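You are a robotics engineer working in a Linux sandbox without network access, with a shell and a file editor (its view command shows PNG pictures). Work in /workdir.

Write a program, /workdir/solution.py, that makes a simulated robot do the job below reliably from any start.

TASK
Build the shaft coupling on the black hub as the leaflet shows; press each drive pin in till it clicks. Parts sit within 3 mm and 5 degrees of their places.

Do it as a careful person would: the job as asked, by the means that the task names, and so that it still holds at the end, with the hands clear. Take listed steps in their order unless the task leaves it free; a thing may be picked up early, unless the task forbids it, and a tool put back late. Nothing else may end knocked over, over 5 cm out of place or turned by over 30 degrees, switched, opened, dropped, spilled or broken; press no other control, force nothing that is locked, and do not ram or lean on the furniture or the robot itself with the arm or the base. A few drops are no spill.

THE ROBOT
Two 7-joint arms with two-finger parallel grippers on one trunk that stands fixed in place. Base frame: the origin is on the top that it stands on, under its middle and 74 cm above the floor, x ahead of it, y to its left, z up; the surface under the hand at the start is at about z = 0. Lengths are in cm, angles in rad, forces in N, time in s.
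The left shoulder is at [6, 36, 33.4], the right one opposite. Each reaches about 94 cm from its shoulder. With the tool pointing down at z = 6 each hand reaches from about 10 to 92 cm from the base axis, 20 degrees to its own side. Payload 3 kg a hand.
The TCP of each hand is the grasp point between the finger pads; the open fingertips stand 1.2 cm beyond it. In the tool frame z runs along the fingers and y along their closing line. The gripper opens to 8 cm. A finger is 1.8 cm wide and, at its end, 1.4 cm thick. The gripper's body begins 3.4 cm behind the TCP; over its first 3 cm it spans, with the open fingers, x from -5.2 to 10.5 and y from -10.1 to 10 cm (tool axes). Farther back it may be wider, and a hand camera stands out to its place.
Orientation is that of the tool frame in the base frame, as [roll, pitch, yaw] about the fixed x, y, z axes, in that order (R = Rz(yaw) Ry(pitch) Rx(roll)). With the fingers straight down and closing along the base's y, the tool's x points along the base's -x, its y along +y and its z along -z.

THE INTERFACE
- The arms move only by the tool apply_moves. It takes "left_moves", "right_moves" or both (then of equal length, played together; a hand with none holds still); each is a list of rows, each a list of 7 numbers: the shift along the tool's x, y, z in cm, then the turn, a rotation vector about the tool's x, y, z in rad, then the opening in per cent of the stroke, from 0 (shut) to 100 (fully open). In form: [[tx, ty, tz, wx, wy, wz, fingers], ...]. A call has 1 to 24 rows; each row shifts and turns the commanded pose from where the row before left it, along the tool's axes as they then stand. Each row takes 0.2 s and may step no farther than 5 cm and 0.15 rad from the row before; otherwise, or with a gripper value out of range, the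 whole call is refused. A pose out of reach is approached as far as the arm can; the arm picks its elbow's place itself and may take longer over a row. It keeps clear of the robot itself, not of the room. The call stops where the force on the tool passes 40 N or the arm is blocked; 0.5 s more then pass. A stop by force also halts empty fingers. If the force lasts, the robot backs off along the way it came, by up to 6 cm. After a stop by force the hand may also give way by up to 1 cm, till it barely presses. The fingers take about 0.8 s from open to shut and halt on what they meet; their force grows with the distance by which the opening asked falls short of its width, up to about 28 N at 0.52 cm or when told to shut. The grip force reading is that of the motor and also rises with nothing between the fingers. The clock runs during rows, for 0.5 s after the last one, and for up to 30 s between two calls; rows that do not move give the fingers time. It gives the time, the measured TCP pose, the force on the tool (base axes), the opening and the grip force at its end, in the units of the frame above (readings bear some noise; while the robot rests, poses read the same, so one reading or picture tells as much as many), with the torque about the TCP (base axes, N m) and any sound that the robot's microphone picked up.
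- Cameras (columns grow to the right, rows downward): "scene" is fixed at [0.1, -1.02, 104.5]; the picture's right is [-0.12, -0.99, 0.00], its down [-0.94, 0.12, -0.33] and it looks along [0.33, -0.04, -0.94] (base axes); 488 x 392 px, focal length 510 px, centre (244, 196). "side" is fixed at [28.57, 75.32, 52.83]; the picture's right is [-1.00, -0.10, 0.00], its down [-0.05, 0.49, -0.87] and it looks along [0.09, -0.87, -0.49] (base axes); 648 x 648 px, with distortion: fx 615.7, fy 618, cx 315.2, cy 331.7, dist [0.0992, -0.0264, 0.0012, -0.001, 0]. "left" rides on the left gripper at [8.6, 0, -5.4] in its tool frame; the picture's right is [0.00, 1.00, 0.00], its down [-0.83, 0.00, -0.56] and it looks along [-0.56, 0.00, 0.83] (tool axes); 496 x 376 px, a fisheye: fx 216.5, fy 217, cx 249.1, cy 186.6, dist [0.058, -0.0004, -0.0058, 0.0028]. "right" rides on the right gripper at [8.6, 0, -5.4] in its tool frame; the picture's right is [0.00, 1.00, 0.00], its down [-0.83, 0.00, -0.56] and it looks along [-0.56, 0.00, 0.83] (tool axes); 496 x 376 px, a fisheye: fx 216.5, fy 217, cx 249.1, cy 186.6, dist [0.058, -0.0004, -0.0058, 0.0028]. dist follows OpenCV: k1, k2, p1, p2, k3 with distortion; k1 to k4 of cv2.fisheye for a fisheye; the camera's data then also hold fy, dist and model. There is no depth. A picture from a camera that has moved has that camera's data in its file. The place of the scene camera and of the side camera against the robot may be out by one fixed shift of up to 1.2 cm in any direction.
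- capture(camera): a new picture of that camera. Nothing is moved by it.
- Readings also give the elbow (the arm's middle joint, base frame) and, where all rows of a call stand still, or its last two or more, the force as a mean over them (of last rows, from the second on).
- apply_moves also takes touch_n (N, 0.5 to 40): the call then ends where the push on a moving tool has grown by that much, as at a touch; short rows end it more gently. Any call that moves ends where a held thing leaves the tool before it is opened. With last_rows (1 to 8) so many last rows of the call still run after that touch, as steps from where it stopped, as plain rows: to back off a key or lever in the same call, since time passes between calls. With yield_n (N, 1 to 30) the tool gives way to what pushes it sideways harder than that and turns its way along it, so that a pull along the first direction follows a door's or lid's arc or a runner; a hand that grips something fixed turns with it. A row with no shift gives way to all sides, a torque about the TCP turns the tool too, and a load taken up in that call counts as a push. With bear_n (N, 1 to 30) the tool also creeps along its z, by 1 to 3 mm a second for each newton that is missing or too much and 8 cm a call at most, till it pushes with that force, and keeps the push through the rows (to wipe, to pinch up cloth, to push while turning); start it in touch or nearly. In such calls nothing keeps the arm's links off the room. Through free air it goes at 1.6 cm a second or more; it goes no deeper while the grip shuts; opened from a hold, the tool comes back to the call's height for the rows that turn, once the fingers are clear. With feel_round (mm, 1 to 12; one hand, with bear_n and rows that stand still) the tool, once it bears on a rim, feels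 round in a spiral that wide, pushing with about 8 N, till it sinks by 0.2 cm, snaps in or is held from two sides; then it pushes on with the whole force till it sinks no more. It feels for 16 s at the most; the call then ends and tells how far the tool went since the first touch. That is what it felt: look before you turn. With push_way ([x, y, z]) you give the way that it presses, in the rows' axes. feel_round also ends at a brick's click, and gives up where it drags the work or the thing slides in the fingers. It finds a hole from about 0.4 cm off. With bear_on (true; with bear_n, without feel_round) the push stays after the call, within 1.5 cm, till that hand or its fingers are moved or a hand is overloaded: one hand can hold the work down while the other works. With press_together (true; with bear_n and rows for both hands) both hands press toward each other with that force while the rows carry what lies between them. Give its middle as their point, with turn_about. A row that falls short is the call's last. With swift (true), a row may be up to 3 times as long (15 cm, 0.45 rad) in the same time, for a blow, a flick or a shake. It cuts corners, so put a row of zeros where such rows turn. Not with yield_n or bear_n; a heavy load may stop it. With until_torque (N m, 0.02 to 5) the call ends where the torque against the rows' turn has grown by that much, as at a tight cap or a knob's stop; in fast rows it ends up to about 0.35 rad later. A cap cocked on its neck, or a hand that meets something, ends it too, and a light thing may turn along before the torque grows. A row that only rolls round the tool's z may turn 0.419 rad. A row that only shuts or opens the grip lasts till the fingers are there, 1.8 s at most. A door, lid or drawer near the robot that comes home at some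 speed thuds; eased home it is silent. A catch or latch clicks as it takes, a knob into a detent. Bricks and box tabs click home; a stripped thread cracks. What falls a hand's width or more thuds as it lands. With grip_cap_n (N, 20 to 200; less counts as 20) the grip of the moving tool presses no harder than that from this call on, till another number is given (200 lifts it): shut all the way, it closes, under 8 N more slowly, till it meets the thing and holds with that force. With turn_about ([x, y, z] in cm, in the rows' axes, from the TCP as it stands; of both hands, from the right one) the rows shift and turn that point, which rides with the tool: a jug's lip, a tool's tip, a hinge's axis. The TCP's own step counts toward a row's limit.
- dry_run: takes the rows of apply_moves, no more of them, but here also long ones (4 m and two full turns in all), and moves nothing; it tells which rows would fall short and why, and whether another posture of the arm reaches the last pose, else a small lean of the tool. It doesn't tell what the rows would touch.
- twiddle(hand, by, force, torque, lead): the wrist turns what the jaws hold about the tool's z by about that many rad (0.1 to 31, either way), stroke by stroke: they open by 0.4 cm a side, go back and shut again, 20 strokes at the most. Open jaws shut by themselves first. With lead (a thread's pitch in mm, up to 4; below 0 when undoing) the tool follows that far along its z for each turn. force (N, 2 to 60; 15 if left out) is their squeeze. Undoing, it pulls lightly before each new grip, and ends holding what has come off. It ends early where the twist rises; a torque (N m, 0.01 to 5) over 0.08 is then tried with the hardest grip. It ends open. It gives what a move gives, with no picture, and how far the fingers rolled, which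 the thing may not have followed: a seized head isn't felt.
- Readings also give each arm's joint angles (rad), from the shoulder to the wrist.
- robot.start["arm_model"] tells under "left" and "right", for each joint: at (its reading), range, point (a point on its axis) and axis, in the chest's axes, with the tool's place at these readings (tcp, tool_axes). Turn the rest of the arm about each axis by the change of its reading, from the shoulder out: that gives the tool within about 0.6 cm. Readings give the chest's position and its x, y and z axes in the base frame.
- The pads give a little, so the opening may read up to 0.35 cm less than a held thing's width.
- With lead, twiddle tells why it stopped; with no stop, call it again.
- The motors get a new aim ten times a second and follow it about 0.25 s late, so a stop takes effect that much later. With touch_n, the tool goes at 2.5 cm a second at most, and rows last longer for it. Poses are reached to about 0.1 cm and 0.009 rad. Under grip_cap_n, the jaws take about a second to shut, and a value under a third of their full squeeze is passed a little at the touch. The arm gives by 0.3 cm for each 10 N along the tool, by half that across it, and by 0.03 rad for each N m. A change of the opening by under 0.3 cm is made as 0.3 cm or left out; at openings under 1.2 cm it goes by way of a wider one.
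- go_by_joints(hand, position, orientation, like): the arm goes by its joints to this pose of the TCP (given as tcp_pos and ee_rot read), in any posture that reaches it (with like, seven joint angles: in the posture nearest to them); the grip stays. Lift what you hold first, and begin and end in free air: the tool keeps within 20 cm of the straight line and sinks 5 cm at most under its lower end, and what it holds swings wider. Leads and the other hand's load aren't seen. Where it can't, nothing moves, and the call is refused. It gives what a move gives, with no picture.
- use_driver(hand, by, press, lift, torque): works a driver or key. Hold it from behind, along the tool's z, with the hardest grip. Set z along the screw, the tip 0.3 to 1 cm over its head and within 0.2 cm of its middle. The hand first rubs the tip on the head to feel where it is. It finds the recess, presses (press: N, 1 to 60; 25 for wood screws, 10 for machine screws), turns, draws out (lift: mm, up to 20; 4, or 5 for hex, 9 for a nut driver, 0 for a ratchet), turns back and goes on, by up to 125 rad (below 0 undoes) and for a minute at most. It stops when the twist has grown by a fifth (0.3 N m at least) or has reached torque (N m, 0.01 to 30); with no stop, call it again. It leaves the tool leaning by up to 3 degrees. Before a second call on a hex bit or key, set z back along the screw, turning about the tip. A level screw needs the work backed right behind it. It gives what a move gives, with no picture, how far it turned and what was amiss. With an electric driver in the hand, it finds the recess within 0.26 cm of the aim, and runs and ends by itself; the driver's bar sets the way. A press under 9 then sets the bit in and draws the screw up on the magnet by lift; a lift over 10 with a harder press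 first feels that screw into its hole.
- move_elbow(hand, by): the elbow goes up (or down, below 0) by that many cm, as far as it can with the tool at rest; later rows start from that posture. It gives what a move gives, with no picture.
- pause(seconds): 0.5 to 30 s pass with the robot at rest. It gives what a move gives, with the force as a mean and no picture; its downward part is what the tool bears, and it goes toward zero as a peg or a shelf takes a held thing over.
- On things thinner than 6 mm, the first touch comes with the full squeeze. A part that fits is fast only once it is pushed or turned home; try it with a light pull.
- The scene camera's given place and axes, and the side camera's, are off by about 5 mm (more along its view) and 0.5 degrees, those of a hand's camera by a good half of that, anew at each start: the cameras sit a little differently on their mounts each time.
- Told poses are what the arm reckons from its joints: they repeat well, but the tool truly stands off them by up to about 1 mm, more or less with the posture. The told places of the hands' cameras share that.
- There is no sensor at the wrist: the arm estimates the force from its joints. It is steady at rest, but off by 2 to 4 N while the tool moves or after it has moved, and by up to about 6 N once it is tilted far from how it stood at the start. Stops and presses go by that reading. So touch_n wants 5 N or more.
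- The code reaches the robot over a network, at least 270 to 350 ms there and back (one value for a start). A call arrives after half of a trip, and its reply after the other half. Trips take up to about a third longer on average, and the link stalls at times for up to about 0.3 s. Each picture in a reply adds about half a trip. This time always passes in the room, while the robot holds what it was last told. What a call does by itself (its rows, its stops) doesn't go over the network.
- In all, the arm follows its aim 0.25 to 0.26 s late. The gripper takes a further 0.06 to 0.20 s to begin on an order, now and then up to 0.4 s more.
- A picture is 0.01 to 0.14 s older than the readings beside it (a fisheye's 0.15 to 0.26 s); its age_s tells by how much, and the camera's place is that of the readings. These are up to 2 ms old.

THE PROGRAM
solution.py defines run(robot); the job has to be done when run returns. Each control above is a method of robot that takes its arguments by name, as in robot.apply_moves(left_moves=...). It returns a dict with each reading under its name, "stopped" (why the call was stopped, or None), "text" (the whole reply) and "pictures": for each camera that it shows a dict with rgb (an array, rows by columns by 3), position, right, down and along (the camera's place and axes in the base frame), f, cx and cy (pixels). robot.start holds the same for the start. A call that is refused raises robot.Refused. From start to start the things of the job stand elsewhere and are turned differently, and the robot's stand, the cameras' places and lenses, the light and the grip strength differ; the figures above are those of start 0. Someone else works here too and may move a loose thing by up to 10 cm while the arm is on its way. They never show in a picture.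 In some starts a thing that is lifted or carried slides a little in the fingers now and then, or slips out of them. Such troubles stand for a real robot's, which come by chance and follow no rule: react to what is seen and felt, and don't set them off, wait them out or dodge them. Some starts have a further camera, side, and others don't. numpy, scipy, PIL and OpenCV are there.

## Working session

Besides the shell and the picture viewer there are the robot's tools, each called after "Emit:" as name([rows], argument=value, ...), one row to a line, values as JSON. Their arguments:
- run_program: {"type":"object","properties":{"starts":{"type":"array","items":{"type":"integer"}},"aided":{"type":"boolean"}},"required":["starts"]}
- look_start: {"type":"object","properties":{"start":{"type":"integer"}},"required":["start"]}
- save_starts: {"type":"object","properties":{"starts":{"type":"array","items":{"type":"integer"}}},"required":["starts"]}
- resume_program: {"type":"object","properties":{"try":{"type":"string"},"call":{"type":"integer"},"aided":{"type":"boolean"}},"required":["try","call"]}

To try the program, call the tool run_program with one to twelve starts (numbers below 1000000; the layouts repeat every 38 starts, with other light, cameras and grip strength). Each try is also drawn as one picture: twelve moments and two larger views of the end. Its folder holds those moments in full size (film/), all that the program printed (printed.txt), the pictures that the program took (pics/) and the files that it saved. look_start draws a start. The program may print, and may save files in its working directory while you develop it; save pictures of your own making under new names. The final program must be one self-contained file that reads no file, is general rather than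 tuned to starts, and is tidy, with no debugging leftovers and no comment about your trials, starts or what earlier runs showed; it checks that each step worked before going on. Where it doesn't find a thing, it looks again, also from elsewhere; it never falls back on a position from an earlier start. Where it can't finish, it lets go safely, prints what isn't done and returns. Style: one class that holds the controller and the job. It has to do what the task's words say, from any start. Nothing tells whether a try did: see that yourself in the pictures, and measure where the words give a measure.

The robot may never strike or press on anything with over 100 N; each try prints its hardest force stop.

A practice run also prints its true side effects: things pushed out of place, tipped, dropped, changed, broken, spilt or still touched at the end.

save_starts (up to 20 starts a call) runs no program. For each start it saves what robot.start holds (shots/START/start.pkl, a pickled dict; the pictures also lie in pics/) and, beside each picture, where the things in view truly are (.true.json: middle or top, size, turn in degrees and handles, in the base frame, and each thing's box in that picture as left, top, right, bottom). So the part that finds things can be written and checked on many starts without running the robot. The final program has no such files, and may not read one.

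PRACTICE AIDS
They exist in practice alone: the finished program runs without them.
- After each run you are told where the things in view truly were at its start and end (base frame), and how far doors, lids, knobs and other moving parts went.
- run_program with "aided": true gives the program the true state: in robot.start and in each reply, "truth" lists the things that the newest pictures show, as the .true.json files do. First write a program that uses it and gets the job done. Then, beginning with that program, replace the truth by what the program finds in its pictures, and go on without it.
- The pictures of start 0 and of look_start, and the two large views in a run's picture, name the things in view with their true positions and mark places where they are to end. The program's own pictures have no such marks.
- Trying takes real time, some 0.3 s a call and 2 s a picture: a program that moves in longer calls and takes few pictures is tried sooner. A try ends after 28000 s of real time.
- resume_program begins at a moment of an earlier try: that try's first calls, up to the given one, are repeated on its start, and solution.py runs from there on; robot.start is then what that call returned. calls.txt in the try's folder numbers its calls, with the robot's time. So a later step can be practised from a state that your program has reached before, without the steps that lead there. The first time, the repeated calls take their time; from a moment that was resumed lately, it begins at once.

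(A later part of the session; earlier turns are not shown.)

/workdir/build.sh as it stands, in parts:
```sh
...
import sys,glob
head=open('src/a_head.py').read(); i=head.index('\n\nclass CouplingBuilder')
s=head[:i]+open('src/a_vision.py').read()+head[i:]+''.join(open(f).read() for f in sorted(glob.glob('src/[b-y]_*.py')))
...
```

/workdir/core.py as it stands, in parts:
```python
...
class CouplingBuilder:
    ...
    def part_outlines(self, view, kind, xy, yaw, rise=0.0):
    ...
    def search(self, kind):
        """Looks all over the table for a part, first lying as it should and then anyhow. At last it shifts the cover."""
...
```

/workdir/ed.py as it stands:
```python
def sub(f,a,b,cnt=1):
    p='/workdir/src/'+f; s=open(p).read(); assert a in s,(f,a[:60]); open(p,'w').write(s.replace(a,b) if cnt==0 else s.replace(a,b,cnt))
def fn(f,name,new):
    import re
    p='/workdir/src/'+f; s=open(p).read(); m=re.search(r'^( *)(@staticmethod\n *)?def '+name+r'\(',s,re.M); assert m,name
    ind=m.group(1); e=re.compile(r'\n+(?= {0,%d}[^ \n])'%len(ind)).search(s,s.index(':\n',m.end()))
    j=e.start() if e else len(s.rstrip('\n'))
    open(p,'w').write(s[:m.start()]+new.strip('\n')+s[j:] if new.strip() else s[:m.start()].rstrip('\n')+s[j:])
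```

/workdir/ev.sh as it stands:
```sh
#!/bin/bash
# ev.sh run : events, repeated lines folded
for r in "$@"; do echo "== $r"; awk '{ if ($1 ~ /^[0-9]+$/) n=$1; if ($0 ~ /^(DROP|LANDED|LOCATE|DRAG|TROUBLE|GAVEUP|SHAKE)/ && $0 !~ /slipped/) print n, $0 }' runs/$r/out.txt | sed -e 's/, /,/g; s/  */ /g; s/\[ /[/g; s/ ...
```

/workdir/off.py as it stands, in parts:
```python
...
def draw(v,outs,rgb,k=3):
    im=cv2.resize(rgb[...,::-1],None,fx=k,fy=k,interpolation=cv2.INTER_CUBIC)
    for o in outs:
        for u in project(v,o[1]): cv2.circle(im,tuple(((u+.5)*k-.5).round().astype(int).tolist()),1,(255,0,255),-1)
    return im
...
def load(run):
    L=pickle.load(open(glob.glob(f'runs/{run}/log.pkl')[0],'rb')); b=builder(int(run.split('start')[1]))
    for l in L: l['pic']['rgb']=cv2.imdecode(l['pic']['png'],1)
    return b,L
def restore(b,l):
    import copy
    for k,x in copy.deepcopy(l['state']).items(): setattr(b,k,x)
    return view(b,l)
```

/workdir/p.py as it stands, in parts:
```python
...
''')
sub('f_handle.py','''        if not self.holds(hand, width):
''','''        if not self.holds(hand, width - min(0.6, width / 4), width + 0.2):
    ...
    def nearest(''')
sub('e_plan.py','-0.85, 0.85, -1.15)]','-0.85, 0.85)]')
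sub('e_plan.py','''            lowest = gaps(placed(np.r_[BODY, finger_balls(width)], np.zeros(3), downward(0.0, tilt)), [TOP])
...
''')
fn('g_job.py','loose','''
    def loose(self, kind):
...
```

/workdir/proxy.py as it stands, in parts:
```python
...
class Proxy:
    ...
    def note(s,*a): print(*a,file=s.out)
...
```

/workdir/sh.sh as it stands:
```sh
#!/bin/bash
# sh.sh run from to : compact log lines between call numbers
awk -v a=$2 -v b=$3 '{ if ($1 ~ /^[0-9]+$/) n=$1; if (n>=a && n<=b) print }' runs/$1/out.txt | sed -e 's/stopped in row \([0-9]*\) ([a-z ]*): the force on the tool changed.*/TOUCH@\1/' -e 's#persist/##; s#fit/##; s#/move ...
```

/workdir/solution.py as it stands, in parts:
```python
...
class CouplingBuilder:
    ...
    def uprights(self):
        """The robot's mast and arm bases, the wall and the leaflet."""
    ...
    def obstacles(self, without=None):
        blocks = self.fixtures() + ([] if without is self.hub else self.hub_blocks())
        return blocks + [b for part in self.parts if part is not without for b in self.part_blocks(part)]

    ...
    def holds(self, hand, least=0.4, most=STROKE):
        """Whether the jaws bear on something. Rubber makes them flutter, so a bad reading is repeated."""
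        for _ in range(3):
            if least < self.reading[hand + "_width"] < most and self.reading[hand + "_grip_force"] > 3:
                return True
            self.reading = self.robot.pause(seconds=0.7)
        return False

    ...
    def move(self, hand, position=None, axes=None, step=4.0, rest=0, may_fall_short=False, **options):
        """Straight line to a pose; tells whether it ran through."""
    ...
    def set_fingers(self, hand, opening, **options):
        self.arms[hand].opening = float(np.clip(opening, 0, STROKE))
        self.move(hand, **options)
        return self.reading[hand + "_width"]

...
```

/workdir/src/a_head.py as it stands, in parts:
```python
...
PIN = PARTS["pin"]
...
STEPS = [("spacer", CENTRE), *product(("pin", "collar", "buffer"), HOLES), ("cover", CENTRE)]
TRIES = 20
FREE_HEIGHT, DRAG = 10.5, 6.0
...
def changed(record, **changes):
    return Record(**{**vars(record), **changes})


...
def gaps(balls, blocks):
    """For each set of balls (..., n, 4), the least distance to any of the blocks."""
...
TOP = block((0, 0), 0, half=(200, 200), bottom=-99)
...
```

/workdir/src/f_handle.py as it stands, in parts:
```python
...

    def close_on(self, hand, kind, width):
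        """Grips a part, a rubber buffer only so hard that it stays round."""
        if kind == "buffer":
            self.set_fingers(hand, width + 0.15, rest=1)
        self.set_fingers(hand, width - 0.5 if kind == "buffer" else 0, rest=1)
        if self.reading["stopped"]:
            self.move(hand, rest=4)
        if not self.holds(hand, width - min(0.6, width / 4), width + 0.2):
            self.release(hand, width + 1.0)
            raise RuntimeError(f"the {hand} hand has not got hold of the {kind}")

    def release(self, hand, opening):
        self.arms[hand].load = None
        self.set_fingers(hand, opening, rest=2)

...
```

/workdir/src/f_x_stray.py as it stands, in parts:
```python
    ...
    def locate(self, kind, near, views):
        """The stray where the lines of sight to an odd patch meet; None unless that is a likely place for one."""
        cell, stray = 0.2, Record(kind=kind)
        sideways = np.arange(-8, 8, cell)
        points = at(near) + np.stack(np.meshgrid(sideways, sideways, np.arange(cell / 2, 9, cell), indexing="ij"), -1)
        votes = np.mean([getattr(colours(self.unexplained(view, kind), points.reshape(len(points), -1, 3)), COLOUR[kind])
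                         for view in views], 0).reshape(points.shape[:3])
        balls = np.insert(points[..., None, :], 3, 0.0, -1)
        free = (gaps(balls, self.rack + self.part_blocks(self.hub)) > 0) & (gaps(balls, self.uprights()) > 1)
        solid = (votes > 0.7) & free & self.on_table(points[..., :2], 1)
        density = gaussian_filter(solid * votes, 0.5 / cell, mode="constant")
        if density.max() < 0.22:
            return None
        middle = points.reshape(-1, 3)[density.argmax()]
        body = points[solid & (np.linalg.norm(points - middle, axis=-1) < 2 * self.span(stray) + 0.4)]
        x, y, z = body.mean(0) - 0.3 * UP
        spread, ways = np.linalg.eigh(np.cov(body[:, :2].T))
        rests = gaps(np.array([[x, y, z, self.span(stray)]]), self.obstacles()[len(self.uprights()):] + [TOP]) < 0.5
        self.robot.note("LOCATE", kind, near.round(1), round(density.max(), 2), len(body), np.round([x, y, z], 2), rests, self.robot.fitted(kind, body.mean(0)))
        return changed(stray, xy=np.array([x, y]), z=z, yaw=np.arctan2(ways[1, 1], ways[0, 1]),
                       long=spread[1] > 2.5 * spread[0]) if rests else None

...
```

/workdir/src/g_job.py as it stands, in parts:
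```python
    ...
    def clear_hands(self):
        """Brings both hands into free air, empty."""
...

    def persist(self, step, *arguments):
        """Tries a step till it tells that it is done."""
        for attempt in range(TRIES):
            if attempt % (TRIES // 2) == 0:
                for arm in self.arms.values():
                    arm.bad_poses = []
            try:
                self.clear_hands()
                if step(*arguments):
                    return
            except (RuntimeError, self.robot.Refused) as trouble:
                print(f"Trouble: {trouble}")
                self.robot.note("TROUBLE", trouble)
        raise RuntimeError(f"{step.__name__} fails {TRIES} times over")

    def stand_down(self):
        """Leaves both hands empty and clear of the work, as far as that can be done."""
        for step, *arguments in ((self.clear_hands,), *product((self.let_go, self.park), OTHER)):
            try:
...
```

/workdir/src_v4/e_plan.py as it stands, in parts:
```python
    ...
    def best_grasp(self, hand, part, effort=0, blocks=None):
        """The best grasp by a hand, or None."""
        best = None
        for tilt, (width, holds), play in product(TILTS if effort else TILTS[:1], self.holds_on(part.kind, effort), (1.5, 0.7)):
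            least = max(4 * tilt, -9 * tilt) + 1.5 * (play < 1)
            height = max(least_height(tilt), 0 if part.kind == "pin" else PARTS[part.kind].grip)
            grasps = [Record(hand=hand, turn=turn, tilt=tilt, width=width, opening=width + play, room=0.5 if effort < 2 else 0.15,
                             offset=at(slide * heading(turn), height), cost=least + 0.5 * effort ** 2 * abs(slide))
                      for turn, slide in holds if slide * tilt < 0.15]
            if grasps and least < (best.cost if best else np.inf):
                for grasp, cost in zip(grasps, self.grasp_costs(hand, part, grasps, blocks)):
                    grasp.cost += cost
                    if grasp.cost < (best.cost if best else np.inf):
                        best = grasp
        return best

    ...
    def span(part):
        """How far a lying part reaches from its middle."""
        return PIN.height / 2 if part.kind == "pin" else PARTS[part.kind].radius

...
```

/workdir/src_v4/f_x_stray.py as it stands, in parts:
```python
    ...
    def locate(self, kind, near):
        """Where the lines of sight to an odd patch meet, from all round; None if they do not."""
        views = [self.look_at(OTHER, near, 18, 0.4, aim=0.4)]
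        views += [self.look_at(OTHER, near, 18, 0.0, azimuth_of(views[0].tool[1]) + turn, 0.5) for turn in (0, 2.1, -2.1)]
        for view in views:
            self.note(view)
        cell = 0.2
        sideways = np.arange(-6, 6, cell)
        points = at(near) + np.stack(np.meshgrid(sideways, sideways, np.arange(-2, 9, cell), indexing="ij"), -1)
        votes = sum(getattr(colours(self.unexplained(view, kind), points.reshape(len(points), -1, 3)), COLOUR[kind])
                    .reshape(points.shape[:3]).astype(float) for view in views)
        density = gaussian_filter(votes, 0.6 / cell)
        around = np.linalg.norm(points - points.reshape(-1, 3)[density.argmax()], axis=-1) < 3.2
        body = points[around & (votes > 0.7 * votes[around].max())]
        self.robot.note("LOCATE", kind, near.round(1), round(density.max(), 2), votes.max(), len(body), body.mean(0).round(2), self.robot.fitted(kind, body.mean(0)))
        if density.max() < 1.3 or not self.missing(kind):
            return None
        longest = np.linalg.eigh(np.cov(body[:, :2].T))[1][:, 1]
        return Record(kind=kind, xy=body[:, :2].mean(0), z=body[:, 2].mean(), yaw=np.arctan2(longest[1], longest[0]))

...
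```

```bash
cd /workdir; for r in 49 73 74 69; do W=120 ./ev.sh 023_start$r | cut -d' ' -f1- | awk '{k=$0; sub(/^[0-9]+ /,"",k); if(!(k in s))print; s[k]=1}' | head -22; done
```

```text
== 023_start49
226 DROP pin part [37.4 33.2 0.] hub [21.5 0.3]
236 LANDED pin True []
244 LOCATE pin [40.6 32.9 2.5] 0.53 439 [40.19 32.98 3.57] False []
319 LOCATE pin [41. 33.7 2.5] 0.54 439 [40.2 32.98 3.72] False []
414 LOCATE pin [40.3 34.4 2.5] 0.55 441 [40.22 33. 3.73] False []
425 LOCATE pin [14.6 -0.9 2.5] 0.32 403 [6.86 -1.18 5.64] False []
472 TROUBLE no pin is to be seen
503 LOCATE pin [41. 34. 2.5] 0.54 437 [40.21 32.99 3.69] False []
524 LOCATE pin [14.6 -1.4 2.5] 0.31 674 [6.9 0.92 6.25] False []
589 LOCATE pin [40.6 34.5 2.5] 0.54 436 [40.21 33. 3.73] False []
600 LOCATE pin [14.8 -0.8 2.5] 0.29 557 [7.06 1.3 6.5] False []
679 LOCATE pin [41. 33.8 2.5] 0.54 436 [40.23 32.99 3.75] False []
708 LOCATE pin [14.5 -2. 2.5] 0.31 728 [6.79 0.46 6.02] False []
718 LOCATE pin [8.8 -17.3 2.5] 0.35 635 [5.62 -25.09 7.52] False []
728 LOCATE pin [15. 3. 2.5] 0.23 219 [7.27 2.16 5.96] False []
784 LOCATE pin [40.3 34.6 2.5] 0.54 435 [40.21 32.99 3.74] False []
805 LOCATE pin [14.8 -0.9 2.5] 0.32 607 [7.07 1.34 6.48] False []
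873 LOCATE pin [41. 33.8 2.5] 0.54 446 [40.24 33.01 3.74] False []
893 LOCATE pin [15.6 4. 2.5] 0.24 196 [7.83 2.69 6.89] False []
904 LOCATE pin [14.6 -1.2 2.5] 0.32 733 [6.88 0.96 6.18] False []
924 LOCATE pin [9.3 -17.2 2.5] 0.33 539 [5.88 -25.06 7.57] False []
== 023_start73
96 DROP pin hub [23.3 5.6 0.] hub [22.9 0.2]
102 LANDED pin False []
137 TROUBLE the pin does not go home
219 TROUBLE the right hand has not got hold of the pin
305 DROP pin hub [19.2 1.5 0.] hub [22.9 0.3]
327 TROUBLE the left hand has not got hold of the pin
364 TROUBLE no hand can get at the pin
   x13
390 GAVEUP fit fails 14 times over
== 023_start74
189 DROP pin rack [37.8 34. 0.] hub [29.6 8.9]
199 LANDED pin True []
208 LOCATE pin [35.3 32.2 2.5] 0.49 332 [35.99 32.68 5.75] False []
219 LOCATE pin [36.8 36.3 2.5] 0.43 285 [35.99 32.74 5.78] False []
293 LOCATE pin [37.8 34.9 2.5] 0.49 338 [35.99 32.73 5.84] False []
322 LOCATE pin [12.1 -17.8 2.5] 0.39 832 [6.55 -25.63 7.19] False []
332 LOCATE pin [34.8 31.9 2.5] 0.51 345 [35.99 32.7 5.82] False []
396 LOCATE pin [36.6 36.3 2.5] 0.44 288 [36.02 32.7 5.79] False []
445 LOCATE pin [13.5 -1.3 2.5] 0.34 430 [6.35 -2.02 5.59] False []
457 LOCATE pin [31.9 32.3 2.5] 0.48 329 [36.03 32.68 5.83] False []
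467 LOCATE pin [35.6 29.8 2.5] 0.5 350 [36.02 32.77 5.76] False []
484 TROUBLE no pin is to be seen
518 DRAG pin [56.36 -12.86] 1.4 [-1. 0. 0.] 0.8 0.5 left
546 LOCATE pin [36.8 36.3 2.5] 0.44 290 [36.01 32.72 5.77] False []
574 LOCATE pin [10.6 -17.8 2.5] 0.39 866 [6.08 -25.56 7.2] False []
585 LOCATE pin [37.5 34.9 2.5] 0.47 318 [36. 32.72 5.88] False []
623 LOCATE pin [34.7 31.9 2.5] 0.49 334 [36. 32.68 5.84] False []
687 LOCATE pin [36.7 36.4 2.5] 0.43 295 [35.99 32.73 5.75] False []
740 LOCATE pin [31.8 32.2 2.5] 0.48 329 [36. 32.66 5.82] False []
760 LOCATE pin [35.6 30. 2.5] 0.5 348 [36.03 32.75 5.79] False []
805 LOCATE pin [37.5 35. 2.5] 0.47 323 [36. 32.74 5.85] False []
== 023_start69
54 DROP spacer hub [28.8 -8.1 0.] hub [28.3 -3.1]
63 LANDED spacer True [([28.3,-6.2,5.1],23)]
72 LOCATE spacer [28.6 -5.6 2.5] 0.74 2767 [28.49 -5.86 4.95] True [([-0.19,-0.34,5.1],23)]
143 DROP pin hub [28.6 -4.6 0.] hub [28.5 -3.2]
152 LANDED pin True [([24.1,0.4,4.5],90)]
162 LOCATE pin [21.8 2.4 2.5] 0.64 665 [23.15 1.19 4.33] True [([0.95,-0.79,4.5],90)]
247 LANDED pin False [([34.4,-28.0,0.7],90)]
321 DROP pin hub [24.5 -2.4 0.] hub [28.3 -3.2]
330 LANDED pin True []
339 LOCATE pin [20.2 -3.7 2.5] 0.23 154 [21.65 -2.78 7.48] True []
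350 LANDED pin False []
   x1
516 LANDED collar False [([40.0,16.4,0.4],0)]
701 DROP buffer part [46.7 -17.4 0.] hub [28.3 -3.3]
710 LANDED buffer False [([45.7,-17.2,1.0],0),([41.1,-19.2,1.0],180)]
747 DROP buffer hub [33.9 -0.4 0.] hub [28.3 -3.2]
756 LANDED buffer True [([28.7,9.0,1.3],90),([23.9,-5.0,5.6],180)]
766 LOCATE buffer [29.1 8.8 2.5] 0.94 2197 [28.65 9.05 1.52] True [([0.05,-0.05,1.3],90)]
835 DROP buffer hub [32.2 -0.8 0.] hub [28.3 -3.3]
844 LANDED buffer True [([27.6,-7.9,5.6],180),([23.9,-5.1,5.6],180),([30.3,-4.7,5.6],144)]
853 LOCATE buffer [29.9 -5.7 2.5] 0.86 2526 [30.3 -4.69 5.2] True [([-0.0,-0.01,5.6],144)]
```

```bash
cd /workdir && ./sh.sh 023_start73 125 140 170 | grep -v "look.*PIC"; ./sh.sh 023_start73 211 220 150 | grep -v "look.*PIC"; ./sh.sh 023_start73 304 366 130 | grep -v "look.*PIC" | grep -v "/go"
```

```text
125 292.0 persist/fetch/seat/seat/thread r [26.75,3.36,6.9] F [0.6,0.0,0.7] w 1.26 38.3 the right tool went since the first touch: [0.38,0.08,-1.13] stopped in row 5 (rig
126 294.7 persist/fetch/seat/seat/thread r [26.82,3.46,6.58] F [-1.0,-4.7,21.2] w 1.3 37.8 
127 297.2 persist/fetch/seat/seat/release/f r [26.8,3.44,6.58] F [1.5,-0.8,0.1] w 1.99 0.1 
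128 298.5 persist/fetch/seat/seat/check_seat/press/withdraw r [26.73,3.28,10.5] F [0.2,0.4,-0.2] w 1.99 0.1 
129 299.8 persist/fetch/seat/seat/check_seat/press/f r [26.74,3.3,10.48] F [0.2,0.3,-0.1] w 0.0 29.1 
130 301.5 persist/fetch/seat/seat/check_seat/press/lower r [26.37,3.13,8.89] F [0.8,-0.2,0.3] w 0.0 29.2 
131 305.1 persist/fetch/seat/seat/check_seat/press/lower r [26.41,3.23,8.39] F [1.0,0.5,1.2] w 0.0 29.3 TOUCH@14
PRESS pin False 0.34
132 306.1 persist/fetch/seat/seat/check_seat/press/withdraw r [26.41,3.21,10.48] F [-0.1,0.4,-0.6] w 0.0 29.3 
SHOWS pin 1 False 0.34 []
133 307.4 persist/fetch/seat/seat/check_seat/f r [26.41,3.22,10.46] F [-0.2,0.4,-0.5] w 2.6 0.0 
134 309.7 persist/fetch/seat/seat/check_seat/lower r [26.48,3.1,7.47] F [0.8,0.6,1.0] w 2.6 0.1 
135 311.2 persist/fetch/seat/seat/check_seat/lower r [26.46,3.12,6.94] F [0.9,1.2,1.0] w 2.6 0.0 
136 312.8 persist/fetch/seat/seat/check_seat/close_on/f r [26.46,3.11,6.94] F [0.9,1.1,1.2] w 1.3 38.1 
137 314.3 persist/fetch/seat/seat/check_seat/withdraw r [26.51,2.97,12.66] F [0.1,0.4,-0.2] w 1.3 38.2 
TROUBLE the pin does not go home
138 318.0 persist/clear_hands/put_down/look_at/go r [47.19,25.98,7.98] F [-0.1,1.0,-0.2] w 1.3 37.7 [ 1.3  0.9 -0.3  1.6 -0.6  0.5 -1.5] 
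140 320.6 persist/clear_hands/put_down/go r [46.63,26.0,11.35] F [2.3,1.0,-2.1] w 1.3 38.2 [ 1.6  0.9 -0.6  1.6 -1.   0.6 -1. ] 
211 503.5 persist/fetch/set_aside/pick/go r [26.1,12.02,6.92] F [-0.2,0.2,0.7] w 5.96 0.0 [1.1 0.5 0.  2.2 0.2 0.7 0.5] 
     m pin 1 [24.08 11.16] 4.855 rise 0.0 fit 1.09 
     m pin 2 [24.11 11.13] 4.852 rise -0.04 fit 1.05 
213 507.4 persist/fetch/set_aside/pick/grip/lower r [25.04,11.53,2.13] F [-0.4,0.1,0.9] w 5.96 0.1 
214 508.7 persist/fetch/set_aside/pick/grip/lower r [24.92,11.38,1.59] F [-0.6,-0.2,0.8] w 5.96 0.1 
215 510.6 persist/fetch/set_aside/pick/grip/close_on/f r [24.94,11.4,1.6] F [-0.6,0.0,0.8] w 1.26 38.4 
216 persist/fetch/set_aside/pick/grip/close_on/holds PAUSE 1.99 0.1 1.26 37.7
217 persist/fetch/set_aside/pick/grip/close_on/holds PAUSE 1.99 0.0 1.26 38.1
218 persist/fetch/set_aside/pick/grip/close_on/holds PAUSE 1.99 0.0 1.26 38.0
219 517.5 persist/fetch/set_aside/pick/grip/close_on/release/f r [24.94,11.4,1.6] F [-0.5,-0.1,0.7] w 5.46 0.1 
TROUBLE the right hand has not got hold of the pin
220 519.2 persist/clear_hands/withdraw r [27.0,12.38,10.52] F [0.2,-0.1,0.4] w 5.46 0.0 
DROP pin hub [19.2  1.5  0. ] hub [22.9  0.3]
306 703.3 persist/fetch/seat/maybe_drop l [18.45,4.38,14.03] F [0.4,1.1,-0.2] w 2.9 0.1 
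307 persist/fetch/seat/maybe_drop/take_reply/holds PAUSE 2.9 0.0 2.86 0.0
308 persist/fetch/seat/maybe_drop/take_reply/holds PAUSE 2.9 0.2 2.86 0.0
309 persist/fetch/seat/maybe_drop/take_reply/holds PAUSE 2.9 0.0 2.86 0.0
TROUBLE the pin slipped out of the left hand
LANDED pin missing False []
315 722.2 persist/fetch/set_aside/pick/f l [50.71,24.6,9.47] F [1.8,0.9,1.6] w 5.98 0.1 
     m pin 1 [55.87 26.05] 0.018 rise -0.0 fit 1.12 
     m pin 2 [55.87 26.06] 0.004 rise 0.01 fit 1.01 
321 738.4 persist/fetch/set_aside/pick/grip/lower l [55.85,26.05,1.96] F [0.5,1.4,1.0] w 5.98 0.1 
322 739.7 persist/fetch/set_aside/pick/grip/lower l [55.85,26.06,1.4] F [0.0,1.4,1.3] w 5.98 0.0 
323 741.8 persist/fetch/set_aside/pick/grip/close_on/f l [55.85,26.06,1.41] F [0.0,1.3,1.4] w 0.0 29.7 
324 persist/fetch/set_aside/pick/grip/close_on/holds PAUSE 0.0 29.8 2.86 0.1
325 persist/fetch/set_aside/pick/grip/close_on/holds PAUSE 0.0 29.8 2.86 0.0
326 persist/fetch/set_aside/pick/grip/close_on/holds PAUSE 0.0 29.4 2.86 0.1
327 748.6 persist/fetch/set_aside/pick/grip/close_on/release/f l [55.85,26.06,1.41] F [0.0,1.4,1.3] w 5.54 0.0 
TROUBLE the left hand has not got hold of the pin
328 750.4 persist/clear_hands/withdraw l [55.79,26.09,10.53] F [1.4,1.2,0.3] w 5.54 0.0 
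LANDED pin missing False []
334 765.3 persist/fetch/pick/f l [55.24,32.78,9.42] F [1.7,2.9,1.3] w 2.86 0.0 
     m pin 1 [60.25 30.25] 5.844 rise 0.0 fit 1.01 
     m pin 2 [60.16 30.31] 5.84 rise 0.02 fit 0.91 
337 770.5 persist/fetch/pick/grip/lower l [60.46,30.09,1.91] F [0.4,1.8,0.6] w 2.86 0.0 
338 771.8 persist/fetch/pick/grip/lower l [60.54,30.12,1.42] F [0.4,1.9,-0.8] w 2.86 0.0 
339 773.2 persist/fetch/pick/grip/close_on/f l [60.53,30.12,1.42] F [0.5,1.9,-0.4] w 1.28 37.8 
340 774.9 persist/fetch/pick/withdraw l [60.46,30.11,10.52] F [2.6,3.2,1.4] w 1.28 38.1 
345 791.8 persist/fetch/hand_over/hand_over r [42.29,-17.51,18.19] F [-0.7,-3.3,-0.6] w 2.86 0.0 
346 793.3 persist/fetch/hand_over/hand_over/close_on/f r [42.25,-17.51,18.19] F [-3.2,-3.6,0.1] w 1.3 37.8 
347 795.0 persist/fetch/hand_over/hand_over/release/f l [41.96,-14.97,18.01] F [2.1,2.0,0.6] w 2.88 0.2 
348 796.7 persist/fetch/hand_over/hand_over l [41.68,-11.93,26.45] F [1.5,1.0,0.9] w 2.88 0.1 
     m hub 1 [22.83  0.19] -0.329 rise -0.12 fit 0.73 ('err',[-0.07,-0.01])
353 809.4 persist/fetch/seat/seat/thread/lower r [19.32,-2.9,8.58] F [0.6,-0.2,1.0] w 1.3 38.2 
354 812.1 persist/fetch/seat/seat/thread/lower r [19.31,-2.84,7.95] F [0.5,-0.1,1.8] w 1.3 38.0 TOUCH@9
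SHORT pin False [-0.01  0.03  1.3 ]
355 824.0 persist/fetch/seat/seat/thread r [19.21,-3.01,6.65] F [-0.2,0.5,1.1] w 1.3 38.0 the right tool went since the first touc
356 826.2 persist/fetch/seat/seat/thread r [19.3,-2.93,6.47] F [-1.7,-3.8,20.5] w 1.3 37.9 heard: snap 
357 828.3 persist/fetch/seat/seat/release/f r [19.3,-2.94,6.47] F [-0.6,-0.1,1.0] w 1.99 0.1 
SHOWS pin 4 True 0.0 []
358 829.6 persist/fetch/seat/seat/check_seat/withdraw r [19.17,-3.03,10.49] F [-0.1,0.6,0.4] w 1.99 0.1 
TROUBLE no hand can get at the pin
TROUBLE no hand can get at the pin
```

```bash
cd /workdir && cat > t.py <<'E'
from off import *
ims=[]
b,L=load('023_start73')
for n in (102,126,214,318,364,380):
    l=[l for l in L if l['n']<=n][-1]
    v=restore(b,l); print(l['n'],l['who'][-40:],[len(s) for s in b.stacks],[p.xy.round(1) for p in b.parts if p.kind=='pin'])
    outs=[o for p in b.parts if p.kind=='pin' for o in b.part_outlines(v,p.kind,p.xy,p.yaw)]
    ims.append(draw(v,outs,l['pic']['rgb'],1))
cv2.imwrite('v/a.png',np.vstack([np.hstack(ims[:3]),np.hstack(ims[3:6])]))
E
python3 t.py
```

```text
102 persist/fit/find_lost/sweep/look_at/look [1, 0, 0, 0, 0, 0, 1] [array([43.1, 12. ]), array([36.7, 28.9]), array([42.9, 21.1]), array([24.2, 32.1])]
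121 fetch/seat/seat/look_at_hub/look_at/look [1, 0, 0, 0, 0, 0, 1] [array([36.7, 29. ]), array([42.8, 21.1]), array([24.2, 32.1]), array([24.1, 11.2])]
212 st/persist/fit/fetch/set_aside/pick/look [1, 1, 1, 0, 0, 0, 1] [array([23.9, 32. ]), array([24.1, 11.1]), array([56., 26.])]
314 st/fit/fetch/set_aside/pick/look_at/look [1, 1, 1, 1, 0, 0, 1] [array([56., 26.]), array([ 8. , -0.8])]
364 persist/fit/fetch/set_aside/look_at/look [1, 1, 1, 1, 1, 0, 1] [array([ 8. , -0.8])]
380 persist/fit/fetch/set_aside/look_at/look [1, 1, 1, 1, 1, 0, 1] [array([ 8. , -0.8])]
```

View /workdir/v/a.png

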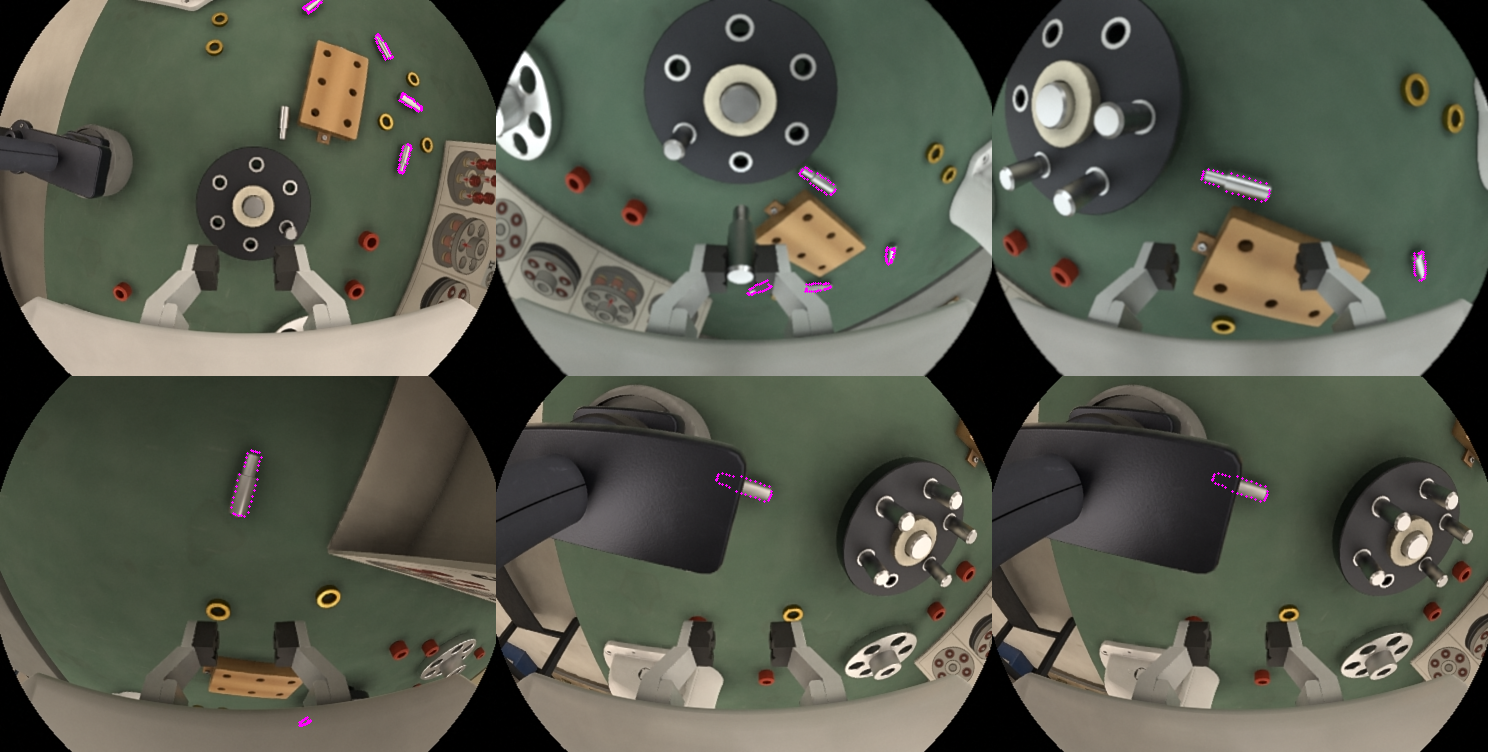

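```bash
cd /workdir && python3 - <<'E'
import re,glob,collections
C=collections.Counter()
for f in sorted(glob.glob('runs/02[0-3]_*/out.txt')):
    Ls=open(f).read().split('\n'); kind=None
    for i,l in enumerate(Ls):
        m=re.match(r'\s+m (\w+) ',l)
        if m: kind=m[1]
        if 'pick/grip/close_on/set_fingers' in l and 'grip/lower' in Ls[i-1]:
            w0=float(re.search(r' w (\S+)',Ls[i-1])[1]); w,g=map(float,re.search(r' w (\S+) (\S+)',l).groups())
            if kind=='pin':
                C['aside' if 'set_aside' in l else 'direct','long' if w0>5 else 'cross', 'ok' if (w>4 if w0>5 else w>0.7) else 'BAD']+=1
                if w0>5: print(f[5:16],w0,w,g,end=' | ')
print(C)
T=collections.Counter()
for f in sorted(glob.glob('runs/02[0-3]_*/out.txt')):
    for l in open(f):
        if l.startswith('TROUBLE') and f[5:8] in('020','021'): T[re.sub(r'left|right|\[.*\]','',l.strip())]+=1
print(T)
E
```

```text
020_start1/ 6.03 4.41 38.8 | 020_start1/ 5.99 4.41 38.0 | 020_start1/ 5.98 4.41 38.8 | 020_start10 5.99 4.42 39.9 | 020_start13 5.97 4.41 35.5 | 020_start14 6.0 4.45 22.0 | 020_start19 6.0 4.44 21.7 | 020_start19 6.0 4.44 22.0 | 020_start19 6.03 4.44 21.4 | 020_start19 5.98 4.44 22.5 | 020_start2/ 6.0 4.42 41.8 | 020_start26 5.97 4.43 25.8 | 020_start26 6.01 4.43 25.5 | 020_start27 6.0 3.12 28.9 | 020_start27 6.0 3.12 29.2 | 020_start27 6.0 3.08 29.0 | 020_start27 5.97 4.41 28.6 | 020_start27 6.0 4.41 29.1 | 020_start5/ 6.0 4.42 29.8 | 020_start6/ 5.99 4.39 41.6 | 020_start6/ 5.99 4.41 41.6 | 021_start12 5.98 4.4 45.1 | 021_start20 5.98 4.42 37.0 | 021_start21 6.0 4.41 28.9 | 021_start21 5.17 4.41 28.8 | 021_start21 6.0 4.41 29.2 | 021_start22 6.02 4.43 23.6 | 021_start22 5.99 4.43 24.0 | 021_start23 5.99 4.4 39.0 | 021_start23 5.99 4.4 39.3 | 021_start23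 5.99 4.4 39.0 | 021_start24 5.97 4.41 43.6 | 021_start24 5.99 4.41 43.9 | 021_start25 5.96 4.42 40.9 | 021_start29 6.01 4.41 34.5 | 021_start29 5.97 4.41 33.8 | 021_start30 5.98 4.42 29.9 | 021_start30 5.98 4.42 29.8 | 022_start0/ 5.98 4.41 27.5 | 022_start3/ 5.95 4.39 40.0 | 022_start3/ 5.98 4.42 39.9 | 022_start31 5.98 4.41 30.0 | 022_start31 6.02 4.41 29.9 | 022_start31 5.98 4.41 29.7 | 022_start33 6.0 4.43 25.2 | 022_start33 5.98 4.43 24.8 | 022_start34 6.02 4.42 27.0 | 022_start34 5.99 4.42 26.5 | 022_start34 5.99 0.0 19.0 | 022_start35 6.0 0.0 19.5 | 022_start35 6.02 0.0 18.7 | 022_start35 5.95 0.0 20.1 | 022_start35 5.95 0.0 19.6 | 022_start35 6.0 0.0 19.6 | 022_start35 5.98 4.44 24.9 | 022_start35 6.0 4.44 24.7 | 022_start36 6.02 4.43 26.2 | 022_start36 6.01 4.43 25.9 | 022_start36 6.03 4.43 26.2 | 022_start37 6.02 4.45 20.6 | 022_start7/ 6.0 4.41 41.0 | 023_start47 5.99 4.4 30.4 | 023_start56 6.01 4.43 24.4 | 023_start56 6.02 4.43 24.1 | 023_start56 6.02 4.43 24.3 | 023_start56 5.98 4.43 23.7 | 023_start71 6.0 4.45 28.5 | 023_start71 6.0 4.41 29.1 | 023_start72 6.0 4.42 24.5 | 023_start72 6.0 4.42 24.4 | 023_start72 6.03 4.44 25.3 | 023_start73 5.96 1.26 38.4 | 023_start73 5.98 4.41 38.2 | 023_start73 5.98 0.0 29.7 | 023_start74 5.99 4.44 23.1 | 023_start75 5.99 4.4 42.5 | 023_start75 5.96 4.4 43.1 | Counter({('direct', 'cross', 'ok'): 340, ('aside', 'long', 'ok'): 66, ('aside', 'cross', 'ok'): 44, ('aside', 'long', 'BAD'): 11, ('direct', 'cross', 'BAD'): 1})
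Counter({'TROUBLE no hand can look at ': 16, 'TROUBLE no hand can get at the collar': 14, 'TROUBLE the pin slipped out of the  hand': 8, 'TROUBLE the pin does not go home': 5, 'TROUBLE the collar slipped out of the  hand': 3, 'TROUBLE the  hand has not got hold of the pin': 3, 'TROUBLE the  arm falls short of its goal': 3, 'TROUBLE the buffer does not go home': 2, 'TROUBLE the  hand has not got hold of the collar': 2, 'TROUBLE the  arm finds no way to ': 2, 'TROUBLE the buffer slipped out of the  hand': 2, 'TROUBLE the pin does not find its way in': 1, 'TROUBLE the spacer does not go home': 1, 'TROUBLE the  arm does not get to ': 1, 'TROUBLE the  hand has not got hold of the buffer': 1, 'TROUBLE the collar does not go home': 1})
```

```bash
cd /workdir && cat > t2.py <<'E'
from ed import *
sub('f_x_stray.py','np.arange(-8, 8, cell)','np.arange(-6, 6, cell)')
sub('f_x_stray.py','''        rests = gaps(np.array([[x, y, z, self.span(stray)]]), self.obstacles()[len(self.uprights()):] + [TOP]) < 0.5
''','''        long = spread[1] > 2.5 * spread[0]
        reach = PIN.height if kind == "pin" and not long else self.span(stray) + 0.5  # of a standing pin, the top shows
        rests = gaps(np.array([[x, y, z, reach]]), self.obstacles()[len(self.uprights()):] + [TOP]) < 0
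''')
sub('f_x_stray.py','''        return changed(stray, xy=np.array([x, y]), z=z, yaw=np.arctan2(ways[1, 1], ways[0, 1]),
                       long=spread[1] > 2.5 * spread[0]) if rests else None''','''        return changed(stray, xy=np.array([x, y]), z=z, yaw=np.arctan2(ways[1, 1], ways[0, 1]), long=long) if rests else None''')
fn('f_handle.py','close_on','''    def close_on(self, hand, kind, width):
        """Grips a part; only lightly if it is of rubber, or a pin that could shoot out from between its ends."""
        lightly = kind == "buffer" or width == PIN.height
        if lightly:
            self.set_fingers(hand, width + 0.15, rest=1)
        self.set_fingers(hand, width - 0.5 if lightly else 0, rest=1)
        if self.reading["stopped"]:
            self.move(hand, rest=4)
        if not self.holds(hand, width - min(0.6, width / 4), width + 0.2):
            self.release(hand, width + 1.0)
            raise RuntimeError(f"the {hand} hand has not got hold of the {kind}")
''')
sub('e_plan.py','least = max(4 * tilt, -9 * tilt) + 1.5 * (play < 1)','least = max(4 * tilt, -9 * tilt) + 1.5 * (play < 1) + 2 * (width == PIN.height)')
sub('a_head.py','TRIES = 20','TRIES, PATIENCE = 20, 1500  # the most tries and seconds for one step')
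fn('g_job.py','persist','''    def persist(self, step, *arguments):
        """Tries a step till it tells that it is done."""
        deadline = self.reading["time_s"] + PATIENCE
        for attempt in range(TRIES):
            if self.reading["time_s"] > deadline:
                break
            if attempt % (TRIES // 2) == 0:
                for arm in self.arms.values():
                    arm.bad_poses = []
            try:
                self.clear_hands()
                if step(*arguments):
                    return
            except (RuntimeError, self.robot.Refused) as trouble:
                print(f"Trouble: {trouble}")
                self.robot.note("TROUBLE", trouble)
        raise RuntimeError(f"{step.__name__} fails time after time")
''')
E
python3 t2.py; ./build.sh proxy.py exp.py; cat exp.py; python3 -c "
import solution,pickle; print(pickle.load(open('shots/0/start.pkl','rb'))['time_s'])"
```

```text
def run(robot):
    robot=Proxy(robot); b=CouplingBuilder(robot); robot.watch(b)
    try: b.build()
    except Exception: robot.note(traceback.format_exc()); print(traceback.format_exc()[-400:])
    robot.save()
0.0
```

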